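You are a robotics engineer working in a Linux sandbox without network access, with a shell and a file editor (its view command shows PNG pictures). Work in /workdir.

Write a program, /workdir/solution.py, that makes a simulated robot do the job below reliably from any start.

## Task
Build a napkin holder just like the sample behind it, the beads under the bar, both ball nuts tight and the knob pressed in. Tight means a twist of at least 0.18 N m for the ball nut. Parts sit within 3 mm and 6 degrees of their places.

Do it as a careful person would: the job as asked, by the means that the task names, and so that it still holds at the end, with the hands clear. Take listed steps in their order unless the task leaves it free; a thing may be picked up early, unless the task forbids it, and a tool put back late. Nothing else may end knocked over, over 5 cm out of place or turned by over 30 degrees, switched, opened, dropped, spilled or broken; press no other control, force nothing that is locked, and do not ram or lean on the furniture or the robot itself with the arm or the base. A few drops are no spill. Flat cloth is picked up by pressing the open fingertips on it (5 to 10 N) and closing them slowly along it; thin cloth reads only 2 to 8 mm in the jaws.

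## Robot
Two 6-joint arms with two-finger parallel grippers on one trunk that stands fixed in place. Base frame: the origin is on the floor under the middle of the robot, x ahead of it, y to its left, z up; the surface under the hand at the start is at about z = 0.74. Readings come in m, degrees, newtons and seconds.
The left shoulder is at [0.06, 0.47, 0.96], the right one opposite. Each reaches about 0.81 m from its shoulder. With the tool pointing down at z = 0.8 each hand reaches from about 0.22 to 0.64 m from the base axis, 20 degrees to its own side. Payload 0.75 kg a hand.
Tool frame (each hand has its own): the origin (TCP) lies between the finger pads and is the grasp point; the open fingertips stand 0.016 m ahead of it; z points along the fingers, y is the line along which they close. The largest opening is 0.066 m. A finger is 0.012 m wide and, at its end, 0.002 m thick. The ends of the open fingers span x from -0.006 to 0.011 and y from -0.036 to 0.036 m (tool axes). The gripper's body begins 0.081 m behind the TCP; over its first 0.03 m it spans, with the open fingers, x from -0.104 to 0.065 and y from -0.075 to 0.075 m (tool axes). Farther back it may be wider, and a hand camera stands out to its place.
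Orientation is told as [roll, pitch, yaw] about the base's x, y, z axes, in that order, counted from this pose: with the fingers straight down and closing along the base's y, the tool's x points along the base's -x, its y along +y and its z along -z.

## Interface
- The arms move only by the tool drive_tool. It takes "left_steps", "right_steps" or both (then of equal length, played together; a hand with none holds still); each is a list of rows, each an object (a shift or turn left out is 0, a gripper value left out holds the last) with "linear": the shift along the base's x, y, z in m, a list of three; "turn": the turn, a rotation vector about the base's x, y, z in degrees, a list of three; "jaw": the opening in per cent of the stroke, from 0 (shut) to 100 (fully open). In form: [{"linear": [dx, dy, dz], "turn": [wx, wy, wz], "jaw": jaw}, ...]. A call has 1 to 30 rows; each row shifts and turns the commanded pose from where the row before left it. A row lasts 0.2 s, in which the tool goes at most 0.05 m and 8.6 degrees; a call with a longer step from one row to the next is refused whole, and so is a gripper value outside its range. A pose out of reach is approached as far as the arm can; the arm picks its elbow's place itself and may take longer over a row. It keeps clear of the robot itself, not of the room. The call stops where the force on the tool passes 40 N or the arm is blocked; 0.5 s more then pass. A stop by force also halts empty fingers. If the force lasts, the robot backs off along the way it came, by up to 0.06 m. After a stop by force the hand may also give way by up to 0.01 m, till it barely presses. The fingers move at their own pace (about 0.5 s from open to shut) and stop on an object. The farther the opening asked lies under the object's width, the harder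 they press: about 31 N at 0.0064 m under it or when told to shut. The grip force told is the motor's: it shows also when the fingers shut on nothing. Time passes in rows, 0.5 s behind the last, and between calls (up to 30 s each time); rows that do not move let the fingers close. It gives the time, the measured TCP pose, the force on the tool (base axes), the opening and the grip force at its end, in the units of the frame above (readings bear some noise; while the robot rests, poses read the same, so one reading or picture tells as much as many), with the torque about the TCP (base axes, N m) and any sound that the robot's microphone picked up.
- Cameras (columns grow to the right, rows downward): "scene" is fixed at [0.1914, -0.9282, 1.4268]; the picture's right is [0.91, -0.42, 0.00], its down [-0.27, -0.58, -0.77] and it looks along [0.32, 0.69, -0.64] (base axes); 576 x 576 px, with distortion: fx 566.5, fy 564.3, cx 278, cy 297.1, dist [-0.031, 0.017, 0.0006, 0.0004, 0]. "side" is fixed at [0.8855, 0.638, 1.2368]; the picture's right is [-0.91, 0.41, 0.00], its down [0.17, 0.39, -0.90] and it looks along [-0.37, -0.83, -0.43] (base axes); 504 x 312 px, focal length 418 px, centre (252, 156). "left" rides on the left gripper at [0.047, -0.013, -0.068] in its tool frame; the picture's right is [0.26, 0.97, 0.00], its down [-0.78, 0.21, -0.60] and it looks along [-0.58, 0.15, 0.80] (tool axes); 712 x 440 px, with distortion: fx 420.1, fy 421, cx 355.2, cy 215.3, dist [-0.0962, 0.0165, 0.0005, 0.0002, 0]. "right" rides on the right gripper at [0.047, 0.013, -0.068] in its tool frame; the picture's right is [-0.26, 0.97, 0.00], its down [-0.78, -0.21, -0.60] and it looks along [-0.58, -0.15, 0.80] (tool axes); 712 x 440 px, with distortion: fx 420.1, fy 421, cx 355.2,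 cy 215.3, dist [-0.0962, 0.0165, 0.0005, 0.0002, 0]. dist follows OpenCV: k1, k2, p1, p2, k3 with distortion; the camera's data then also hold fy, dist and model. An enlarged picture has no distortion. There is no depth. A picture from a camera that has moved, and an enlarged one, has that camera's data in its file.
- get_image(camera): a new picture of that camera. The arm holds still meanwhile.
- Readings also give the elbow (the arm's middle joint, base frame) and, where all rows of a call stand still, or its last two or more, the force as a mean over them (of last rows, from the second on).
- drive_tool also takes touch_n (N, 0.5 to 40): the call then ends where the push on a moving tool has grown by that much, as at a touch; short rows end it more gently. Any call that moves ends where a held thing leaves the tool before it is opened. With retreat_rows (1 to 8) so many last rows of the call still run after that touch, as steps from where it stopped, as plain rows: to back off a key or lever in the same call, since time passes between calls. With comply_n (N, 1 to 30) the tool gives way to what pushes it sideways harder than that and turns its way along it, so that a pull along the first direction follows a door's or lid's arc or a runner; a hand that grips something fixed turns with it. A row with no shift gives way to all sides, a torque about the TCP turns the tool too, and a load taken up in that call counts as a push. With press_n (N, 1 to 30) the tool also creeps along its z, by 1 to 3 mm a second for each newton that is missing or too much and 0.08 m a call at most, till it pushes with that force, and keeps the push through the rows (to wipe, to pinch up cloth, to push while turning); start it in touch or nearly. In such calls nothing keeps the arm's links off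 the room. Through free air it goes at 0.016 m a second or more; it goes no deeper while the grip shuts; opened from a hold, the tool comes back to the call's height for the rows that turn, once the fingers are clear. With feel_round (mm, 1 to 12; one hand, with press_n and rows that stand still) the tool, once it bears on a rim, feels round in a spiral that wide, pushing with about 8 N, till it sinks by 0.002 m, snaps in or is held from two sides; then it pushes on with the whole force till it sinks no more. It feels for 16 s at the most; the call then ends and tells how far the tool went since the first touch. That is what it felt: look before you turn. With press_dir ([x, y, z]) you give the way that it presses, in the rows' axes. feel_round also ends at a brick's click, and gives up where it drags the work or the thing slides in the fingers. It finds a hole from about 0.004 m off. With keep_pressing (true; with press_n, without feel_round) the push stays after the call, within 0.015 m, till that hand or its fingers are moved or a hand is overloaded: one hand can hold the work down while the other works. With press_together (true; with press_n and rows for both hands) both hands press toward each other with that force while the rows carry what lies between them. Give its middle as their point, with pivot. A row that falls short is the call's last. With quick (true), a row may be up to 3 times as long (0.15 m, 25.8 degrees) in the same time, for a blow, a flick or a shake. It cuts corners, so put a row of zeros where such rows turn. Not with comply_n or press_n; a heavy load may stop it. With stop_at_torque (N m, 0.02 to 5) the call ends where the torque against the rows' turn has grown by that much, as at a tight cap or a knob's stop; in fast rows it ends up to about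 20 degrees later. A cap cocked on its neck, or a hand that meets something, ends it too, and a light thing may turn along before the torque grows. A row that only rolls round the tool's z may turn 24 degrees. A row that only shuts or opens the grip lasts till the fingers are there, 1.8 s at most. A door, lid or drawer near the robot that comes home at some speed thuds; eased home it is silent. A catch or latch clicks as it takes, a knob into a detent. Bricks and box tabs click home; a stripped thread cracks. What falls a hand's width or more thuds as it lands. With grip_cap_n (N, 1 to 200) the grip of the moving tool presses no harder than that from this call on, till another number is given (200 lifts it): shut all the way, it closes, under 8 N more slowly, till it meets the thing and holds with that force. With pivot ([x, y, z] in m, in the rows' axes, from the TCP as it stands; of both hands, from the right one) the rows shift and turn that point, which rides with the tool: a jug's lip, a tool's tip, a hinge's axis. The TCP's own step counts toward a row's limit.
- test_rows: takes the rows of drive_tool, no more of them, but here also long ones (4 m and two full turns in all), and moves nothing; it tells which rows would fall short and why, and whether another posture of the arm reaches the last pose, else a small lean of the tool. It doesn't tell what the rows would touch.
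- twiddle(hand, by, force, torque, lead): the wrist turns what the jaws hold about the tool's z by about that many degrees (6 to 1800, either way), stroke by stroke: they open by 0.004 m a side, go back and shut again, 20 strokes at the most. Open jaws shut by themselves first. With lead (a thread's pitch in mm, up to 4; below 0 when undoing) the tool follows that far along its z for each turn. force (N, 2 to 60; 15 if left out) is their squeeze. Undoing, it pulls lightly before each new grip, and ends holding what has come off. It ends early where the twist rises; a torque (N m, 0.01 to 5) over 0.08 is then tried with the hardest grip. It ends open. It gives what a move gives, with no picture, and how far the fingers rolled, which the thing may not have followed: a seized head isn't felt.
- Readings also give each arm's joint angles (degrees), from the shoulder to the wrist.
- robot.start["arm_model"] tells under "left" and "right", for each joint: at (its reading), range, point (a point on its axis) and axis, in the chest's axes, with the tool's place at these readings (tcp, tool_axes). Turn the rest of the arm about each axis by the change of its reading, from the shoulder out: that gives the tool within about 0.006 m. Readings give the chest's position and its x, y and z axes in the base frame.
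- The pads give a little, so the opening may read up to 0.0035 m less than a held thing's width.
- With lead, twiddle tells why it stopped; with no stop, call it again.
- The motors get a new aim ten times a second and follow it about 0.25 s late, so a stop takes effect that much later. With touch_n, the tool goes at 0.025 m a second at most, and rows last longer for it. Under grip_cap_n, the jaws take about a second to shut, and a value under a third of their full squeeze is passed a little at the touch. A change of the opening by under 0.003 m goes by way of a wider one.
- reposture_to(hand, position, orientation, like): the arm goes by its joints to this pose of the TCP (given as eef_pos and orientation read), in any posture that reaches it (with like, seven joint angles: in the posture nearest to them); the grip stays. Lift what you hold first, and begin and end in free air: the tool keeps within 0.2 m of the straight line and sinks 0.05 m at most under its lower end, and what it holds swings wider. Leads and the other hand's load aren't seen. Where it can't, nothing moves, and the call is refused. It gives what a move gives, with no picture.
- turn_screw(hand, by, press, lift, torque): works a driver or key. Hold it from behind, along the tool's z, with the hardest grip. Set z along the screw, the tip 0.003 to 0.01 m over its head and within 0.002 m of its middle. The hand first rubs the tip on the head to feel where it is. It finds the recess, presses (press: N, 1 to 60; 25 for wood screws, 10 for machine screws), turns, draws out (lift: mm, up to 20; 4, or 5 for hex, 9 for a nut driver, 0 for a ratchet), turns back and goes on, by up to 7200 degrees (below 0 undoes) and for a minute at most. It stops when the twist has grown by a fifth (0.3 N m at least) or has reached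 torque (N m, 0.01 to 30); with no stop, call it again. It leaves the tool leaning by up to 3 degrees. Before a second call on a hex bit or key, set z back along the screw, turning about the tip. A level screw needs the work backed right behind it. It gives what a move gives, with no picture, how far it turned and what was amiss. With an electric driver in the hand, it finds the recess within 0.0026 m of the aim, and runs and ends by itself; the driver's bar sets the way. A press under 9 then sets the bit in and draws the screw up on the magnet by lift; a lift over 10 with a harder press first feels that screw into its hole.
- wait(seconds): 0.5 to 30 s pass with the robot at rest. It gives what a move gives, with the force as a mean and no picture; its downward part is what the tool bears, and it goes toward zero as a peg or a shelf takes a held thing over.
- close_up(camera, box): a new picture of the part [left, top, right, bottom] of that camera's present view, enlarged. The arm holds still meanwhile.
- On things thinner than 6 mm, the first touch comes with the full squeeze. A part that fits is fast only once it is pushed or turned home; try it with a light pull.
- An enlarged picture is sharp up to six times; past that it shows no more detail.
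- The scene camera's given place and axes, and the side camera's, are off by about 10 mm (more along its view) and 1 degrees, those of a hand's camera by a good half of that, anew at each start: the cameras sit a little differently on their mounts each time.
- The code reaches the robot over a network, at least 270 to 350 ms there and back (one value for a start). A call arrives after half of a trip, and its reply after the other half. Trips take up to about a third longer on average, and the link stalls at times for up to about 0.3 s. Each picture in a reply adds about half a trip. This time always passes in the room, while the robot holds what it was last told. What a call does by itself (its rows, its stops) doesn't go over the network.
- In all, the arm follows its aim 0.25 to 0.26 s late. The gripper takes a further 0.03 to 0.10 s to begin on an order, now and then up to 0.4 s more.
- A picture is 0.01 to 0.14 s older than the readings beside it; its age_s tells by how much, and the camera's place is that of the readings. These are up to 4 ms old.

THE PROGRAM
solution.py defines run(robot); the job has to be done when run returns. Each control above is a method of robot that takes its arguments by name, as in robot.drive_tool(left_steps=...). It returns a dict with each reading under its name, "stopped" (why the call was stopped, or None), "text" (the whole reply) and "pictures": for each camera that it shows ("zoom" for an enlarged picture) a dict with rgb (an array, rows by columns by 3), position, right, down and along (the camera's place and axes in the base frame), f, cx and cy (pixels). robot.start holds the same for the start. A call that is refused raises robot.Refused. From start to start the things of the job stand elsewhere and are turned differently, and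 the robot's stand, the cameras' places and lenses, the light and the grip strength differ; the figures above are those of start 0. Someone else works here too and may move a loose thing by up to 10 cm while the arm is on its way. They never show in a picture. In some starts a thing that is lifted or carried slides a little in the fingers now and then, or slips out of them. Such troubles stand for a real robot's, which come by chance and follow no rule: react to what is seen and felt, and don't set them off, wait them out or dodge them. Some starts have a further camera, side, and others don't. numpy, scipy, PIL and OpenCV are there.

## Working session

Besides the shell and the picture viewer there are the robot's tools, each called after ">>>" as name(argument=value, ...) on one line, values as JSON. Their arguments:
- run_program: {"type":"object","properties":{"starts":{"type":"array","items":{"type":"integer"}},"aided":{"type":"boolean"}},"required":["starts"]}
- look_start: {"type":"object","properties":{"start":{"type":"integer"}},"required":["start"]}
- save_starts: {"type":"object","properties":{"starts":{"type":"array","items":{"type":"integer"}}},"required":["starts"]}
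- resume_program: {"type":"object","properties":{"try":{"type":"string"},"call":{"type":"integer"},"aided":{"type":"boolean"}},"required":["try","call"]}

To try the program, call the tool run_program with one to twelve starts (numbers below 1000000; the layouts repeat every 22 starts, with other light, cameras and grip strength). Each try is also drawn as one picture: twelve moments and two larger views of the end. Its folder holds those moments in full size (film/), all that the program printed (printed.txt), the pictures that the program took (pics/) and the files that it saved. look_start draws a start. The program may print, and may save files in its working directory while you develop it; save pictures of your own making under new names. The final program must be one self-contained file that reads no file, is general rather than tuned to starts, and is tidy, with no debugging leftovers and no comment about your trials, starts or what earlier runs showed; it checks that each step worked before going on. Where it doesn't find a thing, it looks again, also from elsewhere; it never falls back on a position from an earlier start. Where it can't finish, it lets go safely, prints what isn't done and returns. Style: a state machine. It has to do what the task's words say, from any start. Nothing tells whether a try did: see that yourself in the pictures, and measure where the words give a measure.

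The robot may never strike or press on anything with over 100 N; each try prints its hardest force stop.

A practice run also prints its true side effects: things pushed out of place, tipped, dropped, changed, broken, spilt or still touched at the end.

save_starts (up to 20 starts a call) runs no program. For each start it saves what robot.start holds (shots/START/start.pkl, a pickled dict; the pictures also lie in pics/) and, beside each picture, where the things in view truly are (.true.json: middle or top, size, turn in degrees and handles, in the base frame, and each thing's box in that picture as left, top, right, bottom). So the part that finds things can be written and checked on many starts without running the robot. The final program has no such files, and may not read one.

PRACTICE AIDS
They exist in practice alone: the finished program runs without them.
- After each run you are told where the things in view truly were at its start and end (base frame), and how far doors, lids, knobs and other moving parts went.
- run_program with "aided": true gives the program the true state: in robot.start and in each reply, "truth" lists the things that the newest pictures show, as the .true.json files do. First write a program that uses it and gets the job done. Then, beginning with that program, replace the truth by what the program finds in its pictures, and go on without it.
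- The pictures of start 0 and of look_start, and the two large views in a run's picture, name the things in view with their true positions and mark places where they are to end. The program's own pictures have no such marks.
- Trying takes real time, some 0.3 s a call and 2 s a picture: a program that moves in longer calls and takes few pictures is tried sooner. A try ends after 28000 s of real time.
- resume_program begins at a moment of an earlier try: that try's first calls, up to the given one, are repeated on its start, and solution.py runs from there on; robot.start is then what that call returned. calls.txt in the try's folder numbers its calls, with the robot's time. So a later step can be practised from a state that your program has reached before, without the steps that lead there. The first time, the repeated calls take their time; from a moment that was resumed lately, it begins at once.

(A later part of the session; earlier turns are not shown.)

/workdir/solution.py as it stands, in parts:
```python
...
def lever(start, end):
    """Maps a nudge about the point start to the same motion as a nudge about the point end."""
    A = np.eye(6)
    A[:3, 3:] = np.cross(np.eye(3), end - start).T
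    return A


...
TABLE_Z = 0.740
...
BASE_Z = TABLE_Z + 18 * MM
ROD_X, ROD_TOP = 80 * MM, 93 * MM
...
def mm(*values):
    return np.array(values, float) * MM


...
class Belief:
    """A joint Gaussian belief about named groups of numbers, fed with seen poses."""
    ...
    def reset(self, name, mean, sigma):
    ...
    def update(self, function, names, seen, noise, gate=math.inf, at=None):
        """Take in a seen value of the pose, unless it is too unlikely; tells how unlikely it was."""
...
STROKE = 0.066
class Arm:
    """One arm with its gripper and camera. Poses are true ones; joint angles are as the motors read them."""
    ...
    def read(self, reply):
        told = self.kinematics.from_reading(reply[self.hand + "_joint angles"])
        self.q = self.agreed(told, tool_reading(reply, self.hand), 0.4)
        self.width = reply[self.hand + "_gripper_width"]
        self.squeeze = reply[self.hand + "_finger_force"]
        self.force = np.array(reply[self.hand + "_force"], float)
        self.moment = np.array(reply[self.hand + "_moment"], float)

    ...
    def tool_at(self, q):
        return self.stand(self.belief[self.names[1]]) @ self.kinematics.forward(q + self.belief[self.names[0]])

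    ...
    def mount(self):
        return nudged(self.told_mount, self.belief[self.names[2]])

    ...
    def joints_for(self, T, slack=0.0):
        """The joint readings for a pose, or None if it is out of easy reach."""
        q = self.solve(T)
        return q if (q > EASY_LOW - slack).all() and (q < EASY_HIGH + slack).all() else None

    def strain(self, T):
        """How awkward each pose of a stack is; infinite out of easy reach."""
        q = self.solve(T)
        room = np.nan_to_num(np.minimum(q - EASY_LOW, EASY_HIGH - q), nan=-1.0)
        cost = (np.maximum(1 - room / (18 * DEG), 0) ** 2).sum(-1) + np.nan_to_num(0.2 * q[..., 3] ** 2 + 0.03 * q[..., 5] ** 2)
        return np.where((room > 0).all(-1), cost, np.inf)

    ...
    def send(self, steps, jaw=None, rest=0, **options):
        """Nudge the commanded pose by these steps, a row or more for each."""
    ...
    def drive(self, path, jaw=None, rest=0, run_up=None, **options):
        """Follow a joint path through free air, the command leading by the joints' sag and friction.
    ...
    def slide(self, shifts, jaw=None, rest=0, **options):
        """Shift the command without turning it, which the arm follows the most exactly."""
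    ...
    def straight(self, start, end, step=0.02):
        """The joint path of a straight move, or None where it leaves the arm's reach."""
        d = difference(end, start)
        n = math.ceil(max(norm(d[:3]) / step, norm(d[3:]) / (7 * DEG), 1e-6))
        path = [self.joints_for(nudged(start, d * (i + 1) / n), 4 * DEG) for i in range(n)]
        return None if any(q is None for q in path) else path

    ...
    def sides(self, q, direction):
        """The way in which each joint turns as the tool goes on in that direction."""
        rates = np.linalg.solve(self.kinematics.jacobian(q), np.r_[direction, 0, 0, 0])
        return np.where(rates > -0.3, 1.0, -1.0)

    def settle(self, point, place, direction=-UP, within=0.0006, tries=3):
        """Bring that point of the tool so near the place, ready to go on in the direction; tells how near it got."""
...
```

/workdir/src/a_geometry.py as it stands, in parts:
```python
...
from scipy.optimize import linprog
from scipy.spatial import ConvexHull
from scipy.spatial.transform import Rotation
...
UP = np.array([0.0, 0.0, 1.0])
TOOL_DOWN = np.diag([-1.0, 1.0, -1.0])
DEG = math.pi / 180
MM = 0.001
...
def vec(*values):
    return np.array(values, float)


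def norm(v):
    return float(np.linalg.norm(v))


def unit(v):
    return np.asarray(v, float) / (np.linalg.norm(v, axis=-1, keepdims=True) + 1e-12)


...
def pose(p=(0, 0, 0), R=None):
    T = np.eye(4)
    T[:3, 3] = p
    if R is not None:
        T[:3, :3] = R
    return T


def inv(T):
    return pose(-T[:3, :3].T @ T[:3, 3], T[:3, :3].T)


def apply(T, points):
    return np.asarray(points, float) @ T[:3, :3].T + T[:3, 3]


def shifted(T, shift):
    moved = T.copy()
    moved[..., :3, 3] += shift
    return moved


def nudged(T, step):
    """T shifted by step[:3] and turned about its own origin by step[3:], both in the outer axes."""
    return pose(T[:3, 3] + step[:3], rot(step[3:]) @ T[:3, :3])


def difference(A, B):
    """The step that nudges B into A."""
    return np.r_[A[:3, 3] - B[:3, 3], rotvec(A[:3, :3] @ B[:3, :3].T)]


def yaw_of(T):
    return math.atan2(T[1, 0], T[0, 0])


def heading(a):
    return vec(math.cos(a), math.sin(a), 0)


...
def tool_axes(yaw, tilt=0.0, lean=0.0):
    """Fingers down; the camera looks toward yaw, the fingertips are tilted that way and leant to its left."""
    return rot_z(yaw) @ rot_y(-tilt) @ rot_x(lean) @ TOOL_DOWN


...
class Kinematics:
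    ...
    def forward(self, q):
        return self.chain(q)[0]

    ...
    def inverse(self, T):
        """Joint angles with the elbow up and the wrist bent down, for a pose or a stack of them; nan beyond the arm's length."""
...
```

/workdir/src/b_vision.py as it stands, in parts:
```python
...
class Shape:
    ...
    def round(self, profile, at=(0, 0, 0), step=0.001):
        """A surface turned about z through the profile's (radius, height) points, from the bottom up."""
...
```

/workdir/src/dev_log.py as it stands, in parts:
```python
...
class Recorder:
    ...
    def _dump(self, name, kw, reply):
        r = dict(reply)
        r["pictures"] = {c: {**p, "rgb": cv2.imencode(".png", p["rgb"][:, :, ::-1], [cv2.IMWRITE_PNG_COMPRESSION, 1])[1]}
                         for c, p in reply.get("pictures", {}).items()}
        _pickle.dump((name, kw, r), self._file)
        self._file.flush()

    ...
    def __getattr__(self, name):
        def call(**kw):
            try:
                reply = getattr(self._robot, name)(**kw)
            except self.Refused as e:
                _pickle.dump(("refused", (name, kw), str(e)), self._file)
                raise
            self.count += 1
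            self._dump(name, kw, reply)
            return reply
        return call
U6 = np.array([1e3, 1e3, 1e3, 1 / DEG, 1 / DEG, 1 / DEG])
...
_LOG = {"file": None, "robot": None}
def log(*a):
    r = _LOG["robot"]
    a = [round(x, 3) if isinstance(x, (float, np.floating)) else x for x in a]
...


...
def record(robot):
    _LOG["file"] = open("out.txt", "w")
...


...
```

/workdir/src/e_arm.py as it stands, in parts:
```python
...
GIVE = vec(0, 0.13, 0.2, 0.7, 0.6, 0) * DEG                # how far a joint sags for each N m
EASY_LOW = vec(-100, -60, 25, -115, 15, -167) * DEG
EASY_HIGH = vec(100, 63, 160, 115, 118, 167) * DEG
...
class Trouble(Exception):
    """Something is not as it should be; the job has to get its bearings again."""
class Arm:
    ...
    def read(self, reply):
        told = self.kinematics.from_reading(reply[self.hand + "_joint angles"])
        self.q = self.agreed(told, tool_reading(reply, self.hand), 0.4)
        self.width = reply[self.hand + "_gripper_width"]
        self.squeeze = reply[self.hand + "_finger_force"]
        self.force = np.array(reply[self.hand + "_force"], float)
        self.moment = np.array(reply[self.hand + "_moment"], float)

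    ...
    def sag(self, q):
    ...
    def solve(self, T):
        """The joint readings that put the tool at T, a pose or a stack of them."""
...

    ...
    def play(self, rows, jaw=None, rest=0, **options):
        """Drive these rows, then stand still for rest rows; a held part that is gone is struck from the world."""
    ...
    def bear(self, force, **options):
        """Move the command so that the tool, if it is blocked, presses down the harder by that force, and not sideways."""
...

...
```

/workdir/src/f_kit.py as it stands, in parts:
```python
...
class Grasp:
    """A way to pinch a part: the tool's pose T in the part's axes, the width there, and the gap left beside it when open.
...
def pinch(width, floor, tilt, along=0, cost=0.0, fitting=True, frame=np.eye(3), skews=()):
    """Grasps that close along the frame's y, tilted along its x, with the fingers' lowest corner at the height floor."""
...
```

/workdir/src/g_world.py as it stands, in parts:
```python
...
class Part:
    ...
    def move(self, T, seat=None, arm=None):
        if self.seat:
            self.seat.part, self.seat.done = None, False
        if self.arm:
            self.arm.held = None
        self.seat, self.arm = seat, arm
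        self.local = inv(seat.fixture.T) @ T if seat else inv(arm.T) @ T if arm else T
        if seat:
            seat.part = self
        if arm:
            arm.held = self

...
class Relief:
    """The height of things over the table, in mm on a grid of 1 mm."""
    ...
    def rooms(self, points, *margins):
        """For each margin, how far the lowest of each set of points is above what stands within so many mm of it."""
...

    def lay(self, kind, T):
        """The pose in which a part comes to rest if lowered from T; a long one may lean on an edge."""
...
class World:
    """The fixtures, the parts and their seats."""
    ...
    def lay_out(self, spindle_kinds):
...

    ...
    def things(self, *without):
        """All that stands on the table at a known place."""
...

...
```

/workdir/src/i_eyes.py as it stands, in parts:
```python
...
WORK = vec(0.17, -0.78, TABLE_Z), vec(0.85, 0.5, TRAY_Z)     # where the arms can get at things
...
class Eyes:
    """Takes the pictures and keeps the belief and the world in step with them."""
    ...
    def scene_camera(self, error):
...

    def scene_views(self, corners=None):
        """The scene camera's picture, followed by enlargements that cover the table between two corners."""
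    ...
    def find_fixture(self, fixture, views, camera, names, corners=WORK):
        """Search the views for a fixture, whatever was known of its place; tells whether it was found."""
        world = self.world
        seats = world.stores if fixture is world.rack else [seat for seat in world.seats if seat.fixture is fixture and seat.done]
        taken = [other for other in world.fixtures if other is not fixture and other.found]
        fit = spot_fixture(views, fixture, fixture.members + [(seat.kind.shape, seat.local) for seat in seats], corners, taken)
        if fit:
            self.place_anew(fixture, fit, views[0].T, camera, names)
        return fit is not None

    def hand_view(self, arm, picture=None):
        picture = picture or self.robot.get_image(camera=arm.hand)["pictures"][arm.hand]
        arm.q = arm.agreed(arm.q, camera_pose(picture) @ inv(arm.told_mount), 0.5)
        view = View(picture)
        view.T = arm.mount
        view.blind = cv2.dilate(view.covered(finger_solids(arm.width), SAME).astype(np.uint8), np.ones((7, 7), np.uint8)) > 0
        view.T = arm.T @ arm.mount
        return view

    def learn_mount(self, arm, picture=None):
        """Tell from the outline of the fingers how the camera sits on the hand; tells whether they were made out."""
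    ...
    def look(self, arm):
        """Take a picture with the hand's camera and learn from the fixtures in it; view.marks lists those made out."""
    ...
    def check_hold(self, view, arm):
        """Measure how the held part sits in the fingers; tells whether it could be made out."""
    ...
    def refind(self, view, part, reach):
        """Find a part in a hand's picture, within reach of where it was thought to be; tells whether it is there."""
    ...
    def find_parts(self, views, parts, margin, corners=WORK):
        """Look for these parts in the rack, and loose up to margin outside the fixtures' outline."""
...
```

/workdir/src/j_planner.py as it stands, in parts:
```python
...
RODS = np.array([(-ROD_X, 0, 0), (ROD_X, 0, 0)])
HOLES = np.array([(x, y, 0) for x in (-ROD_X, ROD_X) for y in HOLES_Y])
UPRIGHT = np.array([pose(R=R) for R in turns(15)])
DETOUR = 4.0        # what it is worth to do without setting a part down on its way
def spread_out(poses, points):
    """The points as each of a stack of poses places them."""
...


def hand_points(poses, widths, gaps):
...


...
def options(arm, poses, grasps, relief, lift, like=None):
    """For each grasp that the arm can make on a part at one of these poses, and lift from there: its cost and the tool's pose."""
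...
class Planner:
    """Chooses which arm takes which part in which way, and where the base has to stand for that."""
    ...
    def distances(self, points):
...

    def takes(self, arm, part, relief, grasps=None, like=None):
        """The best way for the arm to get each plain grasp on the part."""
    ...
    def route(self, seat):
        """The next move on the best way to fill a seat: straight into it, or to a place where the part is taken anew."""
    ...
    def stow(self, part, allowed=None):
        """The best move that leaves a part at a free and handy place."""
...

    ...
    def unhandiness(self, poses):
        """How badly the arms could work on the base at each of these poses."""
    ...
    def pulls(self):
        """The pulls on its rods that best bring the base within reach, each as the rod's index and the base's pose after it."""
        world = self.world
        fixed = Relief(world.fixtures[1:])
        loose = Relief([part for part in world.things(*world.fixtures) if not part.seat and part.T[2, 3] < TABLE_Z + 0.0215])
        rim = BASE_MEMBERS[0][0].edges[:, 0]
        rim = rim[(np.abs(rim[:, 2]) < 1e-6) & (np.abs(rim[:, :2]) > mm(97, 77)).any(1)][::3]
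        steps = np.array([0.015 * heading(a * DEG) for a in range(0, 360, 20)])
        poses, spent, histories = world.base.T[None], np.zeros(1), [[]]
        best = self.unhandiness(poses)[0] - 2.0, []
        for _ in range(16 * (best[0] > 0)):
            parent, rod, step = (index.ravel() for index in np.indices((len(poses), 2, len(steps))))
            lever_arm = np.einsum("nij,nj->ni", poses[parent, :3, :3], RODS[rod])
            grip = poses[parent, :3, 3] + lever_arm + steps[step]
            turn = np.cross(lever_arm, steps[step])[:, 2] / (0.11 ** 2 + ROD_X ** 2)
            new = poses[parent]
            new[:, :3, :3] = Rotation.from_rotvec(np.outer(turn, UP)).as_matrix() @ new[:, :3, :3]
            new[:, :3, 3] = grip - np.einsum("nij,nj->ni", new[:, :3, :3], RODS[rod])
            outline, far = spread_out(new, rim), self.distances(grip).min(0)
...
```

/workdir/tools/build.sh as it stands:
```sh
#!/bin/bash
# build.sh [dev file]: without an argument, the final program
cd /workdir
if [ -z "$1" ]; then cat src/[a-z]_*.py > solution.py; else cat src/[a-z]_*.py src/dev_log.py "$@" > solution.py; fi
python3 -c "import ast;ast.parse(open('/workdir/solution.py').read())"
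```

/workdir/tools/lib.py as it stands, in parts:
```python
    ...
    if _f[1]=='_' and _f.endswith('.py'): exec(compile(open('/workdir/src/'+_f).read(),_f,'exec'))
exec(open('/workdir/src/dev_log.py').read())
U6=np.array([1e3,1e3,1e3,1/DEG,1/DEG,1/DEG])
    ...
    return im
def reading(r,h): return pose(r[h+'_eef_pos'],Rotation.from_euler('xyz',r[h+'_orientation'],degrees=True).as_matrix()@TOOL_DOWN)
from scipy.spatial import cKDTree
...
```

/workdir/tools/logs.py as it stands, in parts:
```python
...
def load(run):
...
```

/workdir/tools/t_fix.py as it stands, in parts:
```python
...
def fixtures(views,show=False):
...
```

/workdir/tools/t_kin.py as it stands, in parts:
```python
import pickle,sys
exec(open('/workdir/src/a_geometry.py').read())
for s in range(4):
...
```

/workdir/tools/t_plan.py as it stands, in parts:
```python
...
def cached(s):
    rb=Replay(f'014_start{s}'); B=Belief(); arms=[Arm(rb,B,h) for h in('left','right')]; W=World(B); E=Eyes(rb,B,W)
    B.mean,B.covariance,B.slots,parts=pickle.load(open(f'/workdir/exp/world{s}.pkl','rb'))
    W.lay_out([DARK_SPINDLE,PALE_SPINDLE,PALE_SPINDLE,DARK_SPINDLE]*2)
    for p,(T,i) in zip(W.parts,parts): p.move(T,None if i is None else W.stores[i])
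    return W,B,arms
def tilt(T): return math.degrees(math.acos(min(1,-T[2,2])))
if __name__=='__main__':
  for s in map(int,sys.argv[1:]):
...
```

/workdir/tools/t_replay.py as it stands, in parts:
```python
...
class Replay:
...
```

```bash
cd /workdir; cat > src/k_hands.py <<'E'


# ---------------------------------------------------------------- handling

ROD_GRASPS = sum((pinch(14, floor, tilt, cost=floor / 40) for floor in (28, 55, 82) for tilt in (0, 12, 24, 36, 45)), [])
POKES = sum((pinch(0, 1.5, tilt) for tilt in (0, 10, 20, 30, 40)), [])
PROBES = [np.zeros(3)] * 2 + [radius * MM * heading((k + radius) * 2.1) for radius in (1.0, 1.5, 2.2) for k in range(3)]


class Hands:
    """What the arms can do: get about, look, take, put down, put in, press, screw and pull."""

    def __init__(self, world, eyes, planner):
        self.world, self.eyes, self.planner, self.arms = world, eyes, planner, planner.arms

    # getting about

    def above(self, arm, T, height):
        """Joint angles that rise from T by up to that height, drawn toward the shoulder as far as the arm's length asks."""
        inward, path = unit((arm.shoulder - T[:3, 3]) * vec(1, 1, 0)), []
        for z in np.linspace(0, height, math.ceil(height / 0.025) + 1)[1:]:
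            tries = (arm.joints_for(shifted(T, UP * z + inward * d), 4 * DEG) for d in np.arange(0, 0.1, 0.004))
            path += list(itertools.islice((q for q in tries if q is not None), 1))
        return path

    def headroom(self, arm, path, relief, width):
        poses = np.array([arm.tool_at(q) for q in path])
        points = list(hand_points(poses, width, 0.0))
        if arm.held:
            points.append(spread_out(poses @ arm.held.local, arm.held.kind.bulk))
        return relief.rooms(np.hstack(points), 19)[0].min()

    def go(self, arm, T, jaw=None, height=0.0):
        """Go to that height over a pose: up, across at the lowest level that is clear, and down."""
        end = arm.joints_for(T, 4 * DEG)
        if end is None:
            raise Trouble(f"the {arm.hand} hand cannot get there")
        relief, width = Relief(self.world.things()), max(arm.width, jaw or 0)
        rising = [arm.planned] + self.above(arm, arm.tool_at(arm.planned), 0.2)
        sinking = ([end] + self.above(arm, T, height))[-1:]
        sinking += self.above(arm, arm.tool_at(sinking[0]), 0.2)
        ways = []
        for level in np.arange(TABLE_Z, 1.15, 0.02):
            up, down = (path[:1] + [q for q in path[1:] if arm.tool_at(q)[2, 3] < level] for path in (rising, sinking))
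            if not ways or (len(up), len(down)) != (len(ways[-1][1]), len(ways[-1][2])):
                ways.append((self.headroom(arm, up[-1:] + arm.swing(up[-1], down[-1], 0.015), relief, width), up, down))
                if ways[-1][0] > 0.014:
                    break
        room, up, down = max(ways, key=lambda way: way[0])
        log("go", arm.hand, T[:3, 3], "room %.0f" % (room * 1e3), len(up), len(down))  #dbg
        if room < 0.002:
            raise Trouble(f"the {arm.hand} hand has no clear way")
        if len(up) > 1 and jaw is not None:
            arm.drive(up[1:])
            up = up[-1:]
        arm.drive(up[1:] + up[1:][-1:] + arm.swing(up[-1], down[-1], 0.032 if arm.held else 0.044) + down[::-1], jaw)

    def park(self, arm):
        side = math.copysign(1, arm.shoulder[1])
        T = pose(arm.shoulder + vec(0.2, side * 0.1, 0.09), tool_axes(side * 1.6))
        if norm((arm.T - T)[:3, 3]) > 0.03:
            self.go(arm, T)

    def travel(self, arm, T, jaw=None, height=0.0):
        for other in self.arms:
            if other is not arm:
                self.park(other)
        self.go(arm, T, jaw, height)

    def view(self, arm, target, distance, turn, slope):
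        """Look at a point from that far, turned from the arm's own direction and sloping by about so many degrees."""
        radial = math.atan2(*(target - arm.shoulder)[1::-1])
        ray = arm.mount[:3, :3] @ unit(vec(0, -0.2, 1))
        ways = np.array(list(itertools.product(range(-150, 151, 15), range(0, 51, 10))))
        axes = (tool_axes(radial + a * DEG, (b - 24) * DEG) for a, b in ways)
        poses = np.array([pose(target - R @ (ray * distance + arm.mount[:3, 3]), R) for R in axes])
        cost = arm.strain(poses) + (((ways - (turn, slope)) / (40, 15)) ** 2).sum(1) + np.where(poses[:, 2, 3] < 0.93, np.inf, 0)
        if not np.isfinite(cost.min()):
            return None
        self.travel(arm, poses[cost.argmin()], None if arm.held else STROKE)
        return self.eyes.look(arm)

    def sight(self, arm, fixture):
        """Look, and make sure of the fixture's place and of how the held part sits."""
        view = self.eyes.look(arm)
        if fixture not in view.marks:
            raise Trouble(f"the {fixture.name} is not where it was")
        if arm.held:
            self.eyes.check_hold(view, arm)
        return view

    def poise(self, arm, T, point, within=0.0006):
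        """From nearby, bring a point of the tool to where the pose T has it, ready to go down."""
        q = arm.joints_for(T, 6 * DEG)
        if q is None:
            raise Trouble(f"the {arm.hand} hand cannot get there")
        arm.drive(arm.swing(arm.planned, q, 0.025), run_up=arm.sides(q, -UP))
        arm.settle(point, apply(T, point), within=within)
        log("poise", difference(arm.T @ pose(point), T @ pose(point)) * U6)  #dbg

    def lower(self, arm, depth, pace=0.004):
        count = math.ceil(abs(depth) / pace)
        if arm.slide([-UP * depth / count] * count, rest=1)["stopped"]:
            raise Trouble(f"the {arm.hand} hand ran into something")

    def come_down(self, arm, T, point):
        """Go straight down into the pose from a little above it; tells by how much the tool stays short."""
        self.poise(arm, shifted(T, UP * 0.022), point, 0.0008)
        self.lower(arm, (apply(arm.T, point) - apply(T, point))[2], 0.005)
        log("down", difference(arm.T @ pose(point), T @ pose(point)) * U6, arm.force)  #dbg
        return (apply(arm.T, point) - apply(T, point))[2]

    # taking and leaving

    def pick(self, move):
        """Take the part, or find that it lies otherwise than the move supposed."""
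        arm, part, plain = move.arm, move.part, move.grasp.plain
        for _ in range(3):
            self.travel(arm, move.taking, plain.width + 2 * move.grasp.gap + 0.002, 0.05)
            view = self.eyes.look(arm)
            if not self.eyes.refind(view, part, 0.03):
                self.eyes.refuted.append((part.kind, part.T[:3, 3]))
                part.move(None)
                raise Trouble(f"a {part.kind.name} is not where it was")
            grasps = [grasp for grasp in part.kind.grasps if grasp.plain is plain]
            new = self.planner.takes(arm, part, Relief(self.world.things(part)), grasps, move.taking).get(plain)
            if not new or new.effort > move.effort + 2.5:
                return False
            change = difference(new.taking, move.taking)
            move.taking, move.grasp = new.taking, new.grasp
            if norm(change[:3]) < 0.01 and norm(change[3:]) < 16 * DEG:
                break
        part.failed.append((arm, plain))
        arm.play([], plain.width + 2 * move.grasp.gap + 0.001)
        if self.come_down(arm, move.taking, TIP) > 0.0025:
            raise Trouble(f"the fingers did not get down beside the {part.kind.name}")
        gentle = part.seat is not None and move.grasp is not plain
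        arm.play([], 0.0, **({"grip_cap_n": 5} if gentle else {}))
        log("grip %.1f %.1f" % (arm.width * 1e3, arm.squeeze), difference(arm.T, move.taking) * U6, arm.force)  #dbg
        if not -0.0042 < arm.width - plain.width < 0.001 + 0.004 * gentle:
            arm.play([], plain.width + 2 * move.grasp.gap)
            raise Trouble(f"the fingers did not close on the {part.kind.name}")
        offset = apply(inv(arm.T) @ move.taking, TIP) - TIP
        part.move(arm.T @ pose(offset * vec(1, 0, 1)) @ inv(plain.T), arm=arm)
        part.grasp = plain
        self.lower(arm, -0.016)
        if gentle:
            arm.play([], 0.0, grip_cap_n=200)
        part.failed.pop()
        return True

    def letting_go(self, arm, spot, lift):
        """The tool's pose that has the held part at the spot, in the handiest of the turns that are alike."""
        part = arm.held
        grasp = Grasp(inv(part.local), part.grasp.width)
        found = options(arm, spot @ part.kind.alike, [grasp], Relief(self.world.things()), lift)
        if not found:
            raise Trouble(f"the {part.kind.name} cannot be put there as it is held")
        return found[grasp][1]

    def let_go(self, arm, T, seat=None):
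        part = arm.held
        part.move(T, seat)
        arm.play([], part.grasp.width + 0.008)
        arm.planned = arm.q

    def set_down(self, arm, spot):
        part = arm.held
        self.travel(arm, self.letting_go(arm, spot, 0.022), height=0.04)
        self.eyes.check_hold(self.eyes.look(arm), arm)
        T = self.letting_go(arm, spot, 0.022)
        if self.come_down(arm, T, part.local[:3, 3]) > 0.004:
            raise Trouble(f"the {part.kind.name} met something on its way down")
        self.let_go(arm, Relief(self.world.things()).lay(part.kind, part.T))
        self.lower(arm, -0.02)

    # putting in

    def insert(self, arm, seat):
        """Bring the held part down into a seat, as far as it goes by itself."""
        part = arm.held
        local = inv(seat.fixture.T) @ self.letting_go(arm, seat.T, seat.entries[0] + 0.005) @ part.local

        def tool(height):
            return shifted(seat.fixture.T @ local, UP * height) @ inv(part.local)
        entry = seat.entries[0]
        self.travel(arm, tool(entry + 0.004), height=0.018)
        self.sight(arm, seat.fixture)
        for attempt, offset in enumerate(PROBES):
            self.poise(arm, shifted(tool(entry + 0.004), offset), apply(part.local, part.kind.bottom))
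            if attempt < 2:
                self.sight(arm, seat.fixture)
                point = apply(part.local, part.kind.bottom)
                arm.settle(point, apply(tool(entry + 0.004), point))
            log("aimed", difference(part.T, shifted(seat.fixture.T @ local, UP * entry)) * U6)  #dbg
            self.lower(arm, self.height(part, seat) - entry + 0.0055, 0.003)
            log("probe", difference(part.T, shifted(seat.fixture.T @ local, UP * entry)) * U6, arm.force)  #dbg
            if self.height(part, seat) < entry - 0.0028:
                break
            self.lower(arm, -0.012)
        else:
            raise Trouble(f"the {part.kind.name} does not go in")
        for entry in seat.entries[1:]:
            self.lower(arm, self.height(part, seat) - entry - 0.004, 0.006)
            self.eyes.check_hold(self.eyes.look(arm), arm)  #dbg
            self.lower(arm, self.height(part, seat) - entry + 0.0055, 0.003)
            log("second", difference(part.T, shifted(seat.fixture.T @ local, UP * entry)) * U6, arm.force)  #dbg
            for swing in (1.2, -2.4, 3.6, -4.8, 2.4):
                if self.height(part, seat) > entry - 0.0028:
                    step = lever(part.T[:3, 3], arm.T[:3, 3]) @ vec(0, 0, 0, 0, 0, swing * DEG / 4)
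                    arm.send([step] * 4, rest=1)
                    log("wiggle", difference(part.T, shifted(seat.fixture.T @ local, UP * entry)) * U6, arm.force)  #dbg
            if self.height(part, seat) > entry - 0.0028:
                raise Trouble(f"the {part.kind.name} does not go over the spindles")
        self.lower(arm, self.height(part, seat), 0.007 if entry > 0.02 else 0.003)
        log("in", difference(part.T, seat.fixture.T @ local) * U6, arm.force)  #dbg
        return local

    def height(self, part, seat):
        return part.T[2, 3] - seat.T[2, 3]

    def push(self, arm, force):
        """Press down with the force, and ease off again."""
        arm.bear(force, rest=2)
        log("push", force, arm.T[:3, 3] * 1e3, arm.force)  #dbg
        arm.bear(-force)
        log("eased", arm.T[:3, 3] * 1e3, arm.force)  #dbg

    def put_in(self, arm, seat, final):
        part = arm.held
        local = self.insert(arm, seat)
        if final and seat.push:
            log("before", arm.T[:3, 3] * 1e3)  #dbg
            self.push(arm, seat.push)
        self.let_go(arm, shifted(seat.fixture.T @ local, UP * max(self.height(part, seat), 0)), seat)

    def poke(self, seat, point, force):
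        """Press on a point of a seated part with the shut fingertips."""
        relief = Relief(self.world.things(seat.part))
        found = [(cost + grasp.cost, arm, T) for arm in self.arms
                 for grasp, (cost, T) in options(arm, pose(point) @ UPRIGHT, POKES, relief, 0.022).items()]
        if not found:
            raise Trouble(f"the {seat.kind.name} cannot be pressed")
        _, arm, T = min(found, key=lambda item: item[0])
        T = inv(seat.fixture.T) @ T
        self.travel(arm, seat.fixture.T @ T, 0.0, 0.04)
        self.sight(arm, seat.fixture)
        self.come_down(arm, shifted(seat.fixture.T @ T, -UP * 0.002), TIP)
        self.push(arm, force)
        return arm

    def step_back(self, arm, height=0.05):
        arm.drive(self.above(arm, arm.tool_at(arm.planned), height), rest=1)

    # moving the base

    def pull(self, rod, poses):
        """Draw the base along by one of its rods, so that it goes through about these poses."""
        base = self.world.base
        places = [apply(T, RODS[rod]) for T in [base.T] + poses]
        distance = self.planner.distances(np.array(places))
        arm = self.arms[distance.max(1).argmin()]
        offset = places[distance[self.arms.index(arm)].argmax()] - places[0]
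        relief = Relief(self.world.things())
        here, there = (pose(places[0] + shift) @ UPRIGHT for shift in (0, offset))
        found = options(arm, here, ROD_GRASPS, relief, 0.03)
        found = [(cost + grasp.cost + arm.strain(shifted(T, offset)), T) for grasp, (cost, T) in found.items()]
        if not found:
            raise Trouble("the base's rod cannot be reached")
        T = min(found, key=lambda item: item[0])[1]
        self.travel(arm, T, 0.026, ROD_TOP + BASE_Z + 0.025 - apply(T, TIP)[2])
        self.sight(arm, base)
        T = shifted(T, apply(base.T, RODS[rod]) - places[0])
        self.poise(arm, shifted(T, UP * 0.02), TIP, 0.0015)
        self.lower(arm, 0.02, 0.01)
        arm.play([], 0.0)
        if not 0.002 < arm.width < 0.008:
            arm.play([], 0.026)
            raise Trouble("the fingers did not close on the base's rod")
        start, path, goal = arm.T, [], base.T
        for a, b, after in zip(places, places[1:], poses):
            piece = arm.straight(shifted(start, a - places[0]), shifted(start, b - places[0]), 0.006)
            if piece is None:
                break
            path, goal = path + piece, after
        self.eyes.base_drawn(goal, rod)
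        try:
            arm.drive(path, rest=1)
        finally:
            arm.play([], 0.026)
        return arm
E
cat > src/l_job.py <<'E'


# ---------------------------------------------------------------- the job


class Job:
    """The state machine: each state is a method that returns the next one."""

    def __init__(self, robot):
        self.robot, self.belief = robot, Belief()
        self.arms = [Arm(robot, self.belief, hand) for hand in ("left", "right")]
        self.world = World(self.belief)
        self.eyes = Eyes(robot, self.belief, self.world)
        self.planner = Planner(self.world, self.arms)
        self.hands = Hands(self.world, self.eyes, self.planner)
        self.move = self.seat = self.arm = None
        self.troubles = 0

    def run(self, state):
        while state:
            try:
                note_state(self, state)  #dbg
                state = state()
            except (Trouble, self.robot.Refused) as trouble:
                print(trouble)
                log("TROUBLE", trouble)  #dbg
                self.troubles += 1
                state = self.recover if self.troubles < 4 else None

    def survey(self):
        """Take the arms out of the way and find the fixtures."""
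        world, eyes = self.world, self.eyes
        for arm in self.arms:
            eyes.learn_mount(arm, self.robot.start["pictures"][arm.hand])
            self.hands.park(arm)
        views = eyes.scene_views()
        for fixture in (world.sample, world.rack, world.tray, world.base):
            views[0].T = eyes.scene_camera(self.belief["scene"])
            if not eyes.find_fixture(fixture, views, eyes.scene_camera, ["scene"]):
                raise Trouble(f"the {fixture.name} was not found")
        world.lay_out([DARK_SPINDLE, PALE_SPINDLE, PALE_SPINDLE, DARK_SPINDLE] * 2)
        return self.calibrate

    def calibrate(self):
        """Let each hand see the fixtures from several sides, which tells the arm's errors and their exact places."""
        world = self.world
        for arm in self.arms[::-1]:
            side = -math.copysign(1, arm.shoulder[1])
            own = min(world.rack, world.tray, key=lambda fixture: norm(fixture.T[:3, 3] - arm.shoulder))
            for fixture, distance, turn, slope in ((own, 0.34, 0, 15), (world.base, 0.38, 0, 25), (world.base, 0.32, 70, 20),
                                                   (world.base, 0.32, -60, 30)):
                self.hands.view(arm, fixture.T[:3, 3], distance, turn * side, slope)
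        return self.take_stock

    def take_stock(self):
        """Find the parts whose places are not known."""
        for arm in self.arms:
            self.hands.park(arm)
        self.eyes.find_parts(self.eyes.scene_views(WORK), self.world.parts, 0.07)
        return self.choose

    def choose(self):
        world = self.world
        stage = next((stage for stage in world.stages if not all(seat.done for seat in stage)), None)
        if stage is None:
            return self.finish
        if not any(arm.held for arm in self.arms) and self.planner.pulls():
            return self.shift_base
        for seat in sorted((seat for seat in stage if not seat.done), key=lambda seat: -norm((seat.T - world.rack.T)[:3, 3])):
            self.seat = seat
            if seat.part and seat.part.kind is seat.kind:
                return self.press
            self.move = None if seat.part else self.planner.route(seat)
            if self.move:
                log("MOVE", seat.kind.name, self.move.arm.hand, "%.1f/%.1f" % (self.move.effort, self.move.cost), self.move.final,  #dbg
                    self.move.part.T[:3, 3], self.move.spot[:3, 3])  #dbg
                return self.carry if self.move.part.arm else self.pick
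        log("NO ROUTE", stage[0].kind.name)  #dbg
        world.stages.remove(stage)
        return self.choose

    def shift_base(self):
        world = self.world
        pulls = self.planner.pulls()
        outline = np.vstack([apply(T, BASE_AREA) for _, T in pulls])
        swept = cKDTree(outline[:, :2])
        log("PULLS", [r for r, _ in pulls], difference(pulls[-1][1], world.base.T) * U6)  #dbg
        for part in world.things(*world.fixtures):
            points = apply(part.T, part.kind.bulk)
            if not part.seat and points[:, 2].min() < TABLE_Z + 0.012 and swept.query(points[:, :2])[0].min() < 0.012:
                self.move = self.planner.stow(part, lambda points: swept.query(points[..., :2])[0] > 0.03)
                if self.move:
                    return self.pick
        rod = pulls[0][0]
        arm = self.hands.pull(rod, [T for _, T in itertools.takewhile(lambda pull: pull[0] == rod, pulls[:5])])
        view = self.hands.view(arm, world.base.T[:3, 3], 0.3, 0, 20)
        log("base", difference(world.base.T, pulls[-1][1]) * U6)  #dbg
        if not view or world.base not in view.marks:
            raise Trouble("the base is not where it was drawn")
        return self.choose

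    def pick(self):
        return self.carry if self.hands.pick(self.move) else self.choose

    def carry(self):
        move = self.move
        self.arm, self.seat = move.arm, move.seat
        if not move.seat:
            self.hands.set_down(move.arm, move.spot)
            return self.choose
        if move.part.kind is NUT:
            return self.screw
        self.hands.put_in(move.arm, move.seat, move.final)
        return self.check if move.final else self.choose

    def screw(self):
        self.hands.screw(self.arm, self.seat)
        return self.check

    def check(self):
        """See that the part sits all the way down in its seat."""
        seat, part = self.seat, self.seat.part
        self.hands.step_back(self.arm)
        view = self.hands.sight(self.arm, seat.fixture)
        if not self.eyes.refind(view, part, 0.01) or part.seat is not seat:
            raise Trouble(f"the {seat.kind.name} is not in its place")
        log("CHECK", seat.kind.name, "%.1f" % (self.hands.height(part, seat) * 1e3))  #dbg
        seat.done = self.hands.height(part, seat) < 0.0015 or seat.failures > 1
        return self.choose if seat.done else self.press

    def press(self):
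        seat, part = self.seat, self.seat.part
        seat.failures += 1
        top = np.abs(part.T[2, :3]) @ part.kind.high
        for along in (-0.045, 0.045) if part.kind.length > 0.1 else (0.0,):
            self.arm = self.hands.poke(seat, apply(part.T, (along, 0, 0)) + UP * top, max(seat.push, 10))
        return self.check

    def recover(self):
        for arm in self.arms:
            arm.planned = arm.q
        if any(arm.held for arm in self.arms):
            return self.choose
        return self.take_stock

    def finish(self):
        for arm in self.arms:
            self.hands.park(arm)


def run(robot):
    robot = record(robot)  #dbg
    job = Job(robot)
    job.run(dev_start(job))  #dbg
E
python3 - <<'E'
p='/workdir/src/i_eyes.py'; s=open(p).read()
s=s.replace('''    def hand_view(self''','''    def base_drawn(self, T, rod):
        """The base has been drawn to about T by a rod, and may have turned about that more or less than foreseen."""
        self.belief.reset("base", vec(*T[:2, 3], yaw_of(T)), vec(0.003, 0.003, 0.01))
        swivel = np.r_[np.cross(UP, -T[:3, :3] @ RODS[rod])[:2], 1] * 6 * DEG
        self.belief.covariance[np.ix_(*[self.belief.slots["base"]] * 2)] += np.outer(swivel, swivel)

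    def hand_view(self''')
open(p,'w').write(s)
p='/workdir/src/j_planner.py'; s=open(p).read()
s=s.replace('''UPRIGHT =''','''BASE_AREA = np.array(list(itertools.product(np.linspace(-98, 98, 29), np.linspace(-78, 78, 23), [0]))) * MM
UPRIGHT =''')
s=s.replace('''        rim = BASE_MEMBERS[0][0].edges[:, 0]
        rim = rim[(np.abs(rim[:, 2]) < 1e-6) & (np.abs(rim[:, :2]) > mm(97, 77)).any(1)][::3]
''','''        rim = BASE_AREA[(np.abs(BASE_AREA[:, :2]) > mm(97, 77)).any(1)][::2]
''')
s=s.replace('''        world = self.world
        fixed = Relief(world.fixtures[1:])
''','''        world = self.world
        best = self.unhandiness(world.base.T[None])[0] - 2.0, []
        if best[0] < 0:
            return []
        fixed = Relief(world.fixtures[1:])
''').replace('''        best = self.unhandiness(poses)[0] - 2.0, []
        for _ in range(16 * (best[0] > 0)):''','''        for _ in range(16):''')
open(p,'w').write(s)
p='/workdir/src/a_geometry.py'; s=open(p).read()
s=s.replace("import ConvexHull","import ConvexHull, cKDTree")
open(p,'w').write(s)
p='/workdir/src/g_world.py'; s=open(p).read()
s=s.replace("        self.local = inv(seat.fixture.T) @ T if seat","        self.local = inv(seat.fixture.T) @ T if seat")
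open(p,'w').write(s)
E
cat >> src/dev_log.py <<'E'


def note_state(job, state):
    log("STATE", state.__name__, "t=%.0f cpu=%.0f" % (_LOG.get("t", 0), _time.process_time()))
    w = job.world
    if not w.parts:
        return
    every = w.stores + _LOG.setdefault("seats", w.seats)
    def grasp(p):
        return p.grasp and next((i for i, g in enumerate(p.kind.grasps) if g is p.grasp), None)
    snap = dict(state=state.__name__, belief=(job.belief.mean, job.belief.covariance, job.belief.slots), outline=w.outline,
                scene=job.eyes.told_scene,
                arms=[{k: v for k, v in vars(a).items() if k in ("aim", "planned", "axis", "q", "width", "told_mount", "kinematics_state")} | {"kin": vars(a.kinematics)} for a in job.arms],
                parts=[(p.local, every.index(p.seat) if p.seat else None, job.arms.index(p.arm) if p.arm else None, grasp(p)) for p in w.parts],
                done=[s.done for s in every], seat=every.index(job.seat) if job.seat else None, arm=job.arms.index(job.arm) if job.arm else None)
    _pickle.dump(snap, open("snap_%04d_%s.pkl" % (_LOG["robot"].count, state.__name__), "wb"))


def load_state(job, path):
    snap = _pickle.load(open(path, "rb"))
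    w = job.world
    job.belief.mean, job.belief.covariance, job.belief.slots = snap["belief"]
    w.lay_out([DARK_SPINDLE, PALE_SPINDLE, PALE_SPINDLE, DARK_SPINDLE] * 2)
    w.outline = snap["outline"]
    every = w.stores + _LOG.setdefault("seats", w.seats)
    for a, d in zip(job.arms, snap["arms"]):
        vars(a.kinematics).update(d.pop("kin"))
        vars(a).update(d)
    for p, (local, seat, arm, g) in zip(w.parts, snap["parts"]):
        p.local, p.seat, p.arm = local, None if seat is None else every[seat], None if arm is None else job.arms[arm]
        p.grasp = None if g is None else p.kind.grasps[g]
        if p.seat:
            p.seat.part = p
        if p.arm:
            p.arm.held = p
    for s, d in zip(every, snap["done"]):
        s.done = d
    job.seat = None if snap["seat"] is None else every[snap["seat"]]
    job.arm = None if snap["arm"] is None else job.arms[snap["arm"]]
    return getattr(job, snap["state"])


def start_number():
    return int(_os.getcwd().split("start")[-1].split("_")[0])


def dev_start(job):
    return job.survey
E
python3 - <<'E'
p='/workdir/src/dev_log.py'; s=open(p).read()
s=s.replace('''            self.count += 1
''','''            self.count += 1
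            _LOG["t"] = reply.get("time", _LOG.get("t", 0))
''')
open(p,'w').write(s)
E
cat > exp/d1.py <<'E'
def dev_start(job):
    choose = job.choose
    def first():
        job.world.stages = [st for st in job.world.stages if st[0].kind is not NUT]
        job.choose = choose
        return choose
    first.__name__ = "first"
    _LOG["first"] = first
    stock = job.take_stock
    def take_stock():
        stock()
        job.take_stock = stock
        return first
    job.take_stock = take_stock
    return job.survey
E
tools/build.sh exp/d1.py; python3 -m pyflakes solution.py 2>&1 | head
```

```text
python3.13: No module named pyflakes
```

```bash
cd /workdir/tools; cat > t_mock.py <<'E'
# runs the job on a perfect robot without pictures: finds slips of the pen, unreachable poses and missing routes
from t_plan import *
import types,io
class Mock:
    class Refused(Exception): pass
    def __init__(s,start):
        s.start=start; s.last=dict(start); s.t=0; s.count=0; s.job=None; s.cmd={}; s.w={'left':.066,'right':.066}
    def note(s,*a): pass
    def drive_tool(s,left_steps=None,right_steps=None,**kw):
        h='left' if left_steps else 'right'; rows=left_steps or right_steps; arm=s.job.arms[h=='right']; K=arm.kinematics
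        assert 1<=len(rows)<=30
        T=s.cmd.setdefault(h,s.cmd0[h])
        for r in rows:
            st=np.r_[r.get('linear',[0,0,0]),np.array(r.get('turn',[0,0,0]))*DEG]
            assert norm(st[:3])<=.05 and (norm(st[3:])<=8.6*DEG or (norm(st[:3])==0 and norm(st[3:])<=24*DEG)),st
            T=nudged(T,st)
            if np.isnan(K.inverse(T)).any(): print('OUT OF REACH',s.count)
            if 'jaw' in r:
                w=r['jaw']/100*.066
                if w==0: w=s.object(arm)
                s.w[h]=w
        s.cmd[h]=T; aim=K.inverse(T); q=aim+arm.sag(aim); q=aim+arm.sag(q)
        s.t+=len(rows)*.2+.9; s.count+=1; _LOG['t']=s.t
        Tq=K.forward(q); a=np.zeros(7); a[[0,1,3,4,5,6]]=q/DEG*K.signs
        s.last.update({h+'_joint angles':a,h+'_eef_pos':Tq[:3,3],h+'_orientation':Rotation.from_matrix(Tq[:3,:3]@TOOL_DOWN).as_euler('xyz',degrees=True),h+'_gripper_width':s.w[h],'stopped':None,'time':s.t})
        return {k:v for k,v in s.last.items() if k.startswith(('left','right','stopped','time'))}
    def object(s,arm):
        import inspect
        names=[f.function for f in inspect.stack(0)]
        return .005 if 'pull' in names else 0 if 'poke' in names else (arm.held.grasp.width if arm.held else s.job.move.grasp.width)-.0015
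def mock(s,verbose=False):
    rb=Mock(Replay(f'014_start{s}').start); job=Job(rb); rb.job=job; W=job.world; B=job.belief; E=job.eyes
    rb.cmd0={a.hand:a.kinematics.forward(a.aim) for a in job.arms}
    B.mean,B.covariance,B.slots,parts=pickle.load(open(f'/workdir/exp/world{s}.pkl','rb'))
    W.lay_out([DARK_SPINDLE,PALE_SPINDLE,PALE_SPINDLE,DARK_SPINDLE]*2)
    for p,(T,i) in zip(W.parts,parts): p.move(T,None if i is None else W.stores[i])
    def look(arm): rb.t+=.8; return types.SimpleNamespace(marks=W.fixtures)
    def refind(v,p,r):
        if p.seat: p.move(pose(p.seat.T[:3,3],p.T[:3,:3]),p.seat)
        return True
    E.look=look; E.refind=refind; E.check_hold=lambda v,a:True; E.find_parts=lambda *a:None; E.scene_views=lambda *a:None
    def screw(arm,seat): job.hands.put_in(arm,seat,True)
    job.hands.screw=screw
    _LOG['file']=f=io.StringIO(); _LOG['robot']=rb
    globals()['note_state']=lambda job,state:log('STATE',state.__name__)
    import lib; lib.note_state=globals()['note_state']
    t=time.time()
    try: job.run(job.calibrate)
    finally:
        txt=f.getvalue(); open(f'/tmp/mock{s}.txt','w').write(txt)
    print(s,'time %.0f calls %d cpu %.0f'%(rb.t,rb.count,time.time()-t),'moves',txt.count('MOVE'),'pulls',txt.count('PULLS'),[l for l in txt.split('\n') if 'NO ROUTE' in l or 'TROUBLE' in l])
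    return job
if __name__=='__main__':
    for s in map(int,sys.argv[1:]): mock(s)
E
(python3 t_mock.py 3 11 12 13 14 15 > /tmp/a.txt 2>&1 &  python3 t_mock.py 16 17 18 19 20 21 > /tmp/b.txt 2>&1; wait); tail -n 30 /tmp/a.txt /tmp/b.txt | cut -c1-250
```

```text
==> /tmp/a.txt <==
Traceback (most recent call last):
  File "/workdir/tools/t_mock.py", line 54, in <module>
    for s in map(int,sys.argv[1:]): mock(s)
                                    ~~~~^^^
  File "/workdir/tools/t_mock.py", line 44, in mock
    _LOG['file']=f=io.StringIO(); _LOG['robot']=rb
    ^^^^
NameError: name '_LOG' is not defined

==> /tmp/b.txt <==
Traceback (most recent call last):
  File "/workdir/tools/t_mock.py", line 54, in <module>
    for s in map(int,sys.argv[1:]): mock(s)
                                    ~~~~^^^
  File "/workdir/tools/t_mock.py", line 44, in mock
    _LOG['file']=f=io.StringIO(); _LOG['robot']=rb
    ^^^^
NameError: name '_LOG' is not defined
```

```bash
cd /workdir/tools; sed -i 's/^import types,io/import types,io\nfrom lib import _LOG/' t_mock.py; (python3 t_mock.py 3 11 12 13 14 15 > /tmp/a.txt 2>&1 &  python3 t_mock.py 16 17 18 19 20 21 > /tmp/b.txt 2>&1; wait); tail -n 30 /tmp/a.txt /tmp/b.txt | cut -c1-250
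```

```text
==> /tmp/a.txt <==
OUT OF REACH 104
OUT OF REACH 104
OUT OF REACH 104
OUT OF REACH 152
OUT OF REACH 152
OUT OF REACH 152
OUT OF REACH 152
OUT OF REACH 215
OUT OF REACH 215
OUT OF REACH 215
3 time 840 calls 335 cpu 7 moves 20 pulls 1 ['[274] NO ROUTE rail', '[290] NO ROUTE collar']
11 time 1057 calls 419 cpu 13 moves 23 pulls 4 []
OUT OF REACH 254
OUT OF REACH 254
OUT OF REACH 254
OUT OF REACH 254
OUT OF REACH 254
OUT OF REACH 254
12 time 983 calls 389 cpu 24 moves 24 pulls 1 ['[279] NO ROUTE name plate', '[345] NO ROUTE collar']
OUT OF REACH 119
OUT OF REACH 119
OUT OF REACH 119
OUT OF REACH 245
OUT OF REACH 245
13 time 920 calls 380 cpu 10 moves 22 pulls 3 []
OUT OF REACH 88
14 time 781 calls 319 cpu 7 moves 19 pulls 1 ['[275] NO ROUTE collar']
15 time 899 calls 354 cpu 8 moves 21 pulls 1 []

==> /tmp/b.txt <==
16 time 867 calls 351 cpu 7 moves 22 pulls 0 []
OUT OF REACH 107
OUT OF REACH 107
OUT OF REACH 107
17 time 842 calls 335 cpu 7 moves 20 pulls 1 ['[290] NO ROUTE collar']
OUT OF REACH 78
OUT OF REACH 94
OUT OF REACH 94
OUT OF REACH 110
OUT OF REACH 110
18 time 825 calls 338 cpu 6 moves 21 pulls 0 []
19 time 926 calls 376 cpu 8 moves 23 pulls 1 ['[332] NO ROUTE collar']
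20 time 859 calls 350 cpu 6 moves 22 pulls 0 []
OUT OF REACH 92
OUT OF REACH 92
OUT OF REACH 108
OUT OF REACH 108
OUT OF REACH 158
OUT OF REACH 158
OUT OF REACH 158
OUT OF REACH 158
OUT OF REACH 158
21 time 817 calls 336 cpu 6 moves 21 pulls 0 []
```

```bash
cd /workdir/tools; sed -i 's/EASY_LOW = vec(-100, -60, 25,/EASY_LOW = vec(-100, -60, 32,/' ../src/e_arm.py; python3 - <<'E'
from t_plan import *
W,B,arms=cached(3); a=arms[1]; K=a.kinematics; print(K.upper,K.fore,K.hand,K.crank/DEG,K.low/DEG,K.high/DEG)
for z in (.76,.82,.86,.9,.95):
    row=[]
    for t in (0,10,18,28,40):
        for lim in (32,45):
            d=max(d for d in np.arange(.3,.85,.002) if a.solve(pose(a.shoulder*[1,1,0]+heading(.7)*d+UP*z,tool_axes(.7,t*DEG)))[2]>lim*DEG); row.append(d)
    print(z,np.round(row,3).tolist())
E
(python3 t_mock.py 3 12 13 > /tmp/a.txt 2>&1 &  python3 t_mock.py 17 18 21 > /tmp/b.txt 2>&1; wait); cat /tmp/a.txt /tmp/b.txt | uniq | cut -c1-250
```

```text
0.3058733234526999 0.2999796826453418 0.19974586353664497 11.232634415046894 [-175. -104.    2. -175. -105. -175.] [175.  70. 178. 175. 126. 175.]
0.76 [0.594, 0.578, 0.63, 0.614, 0.656, 0.64, 0.688, 0.672, 0.722, 0.706]
0.82 [0.592, 0.576, 0.626, 0.61, 0.654, 0.638, 0.688, 0.672, 0.724, 0.708]
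0.86 [0.586, 0.57, 0.622, 0.606, 0.65, 0.634, 0.684, 0.668, 0.72, 0.704]
0.9 [0.578, 0.562, 0.614, 0.596, 0.642, 0.626, 0.676, 0.66, 0.716, 0.7]
0.95 [0.564, 0.546, 0.6, 0.582, 0.628, 0.612, 0.664, 0.648, 0.706, 0.688]
3 time 837 calls 334 cpu 8 moves 20 pulls 1 ['[273] NO ROUTE rail', '[289] NO ROUTE collar']
the base is not where it was drawn
12 time 955 calls 374 cpu 26 moves 23 pulls 1 ['[18] TROUBLE the base is not where it was drawn', '[278] NO ROUTE name plate', '[344] NO ROUTE collar', '[358] NO ROUTE ball nut']
13 time 924 calls 380 cpu 11 moves 22 pulls 3 []
17 time 838 calls 333 cpu 7 moves 20 pulls 1 ['[288] NO ROUTE collar']
18 time 866 calls 351 cpu 7 moves 22 pulls 0 []
21 time 852 calls 349 cpu 6 moves 22 pulls 0 []
```

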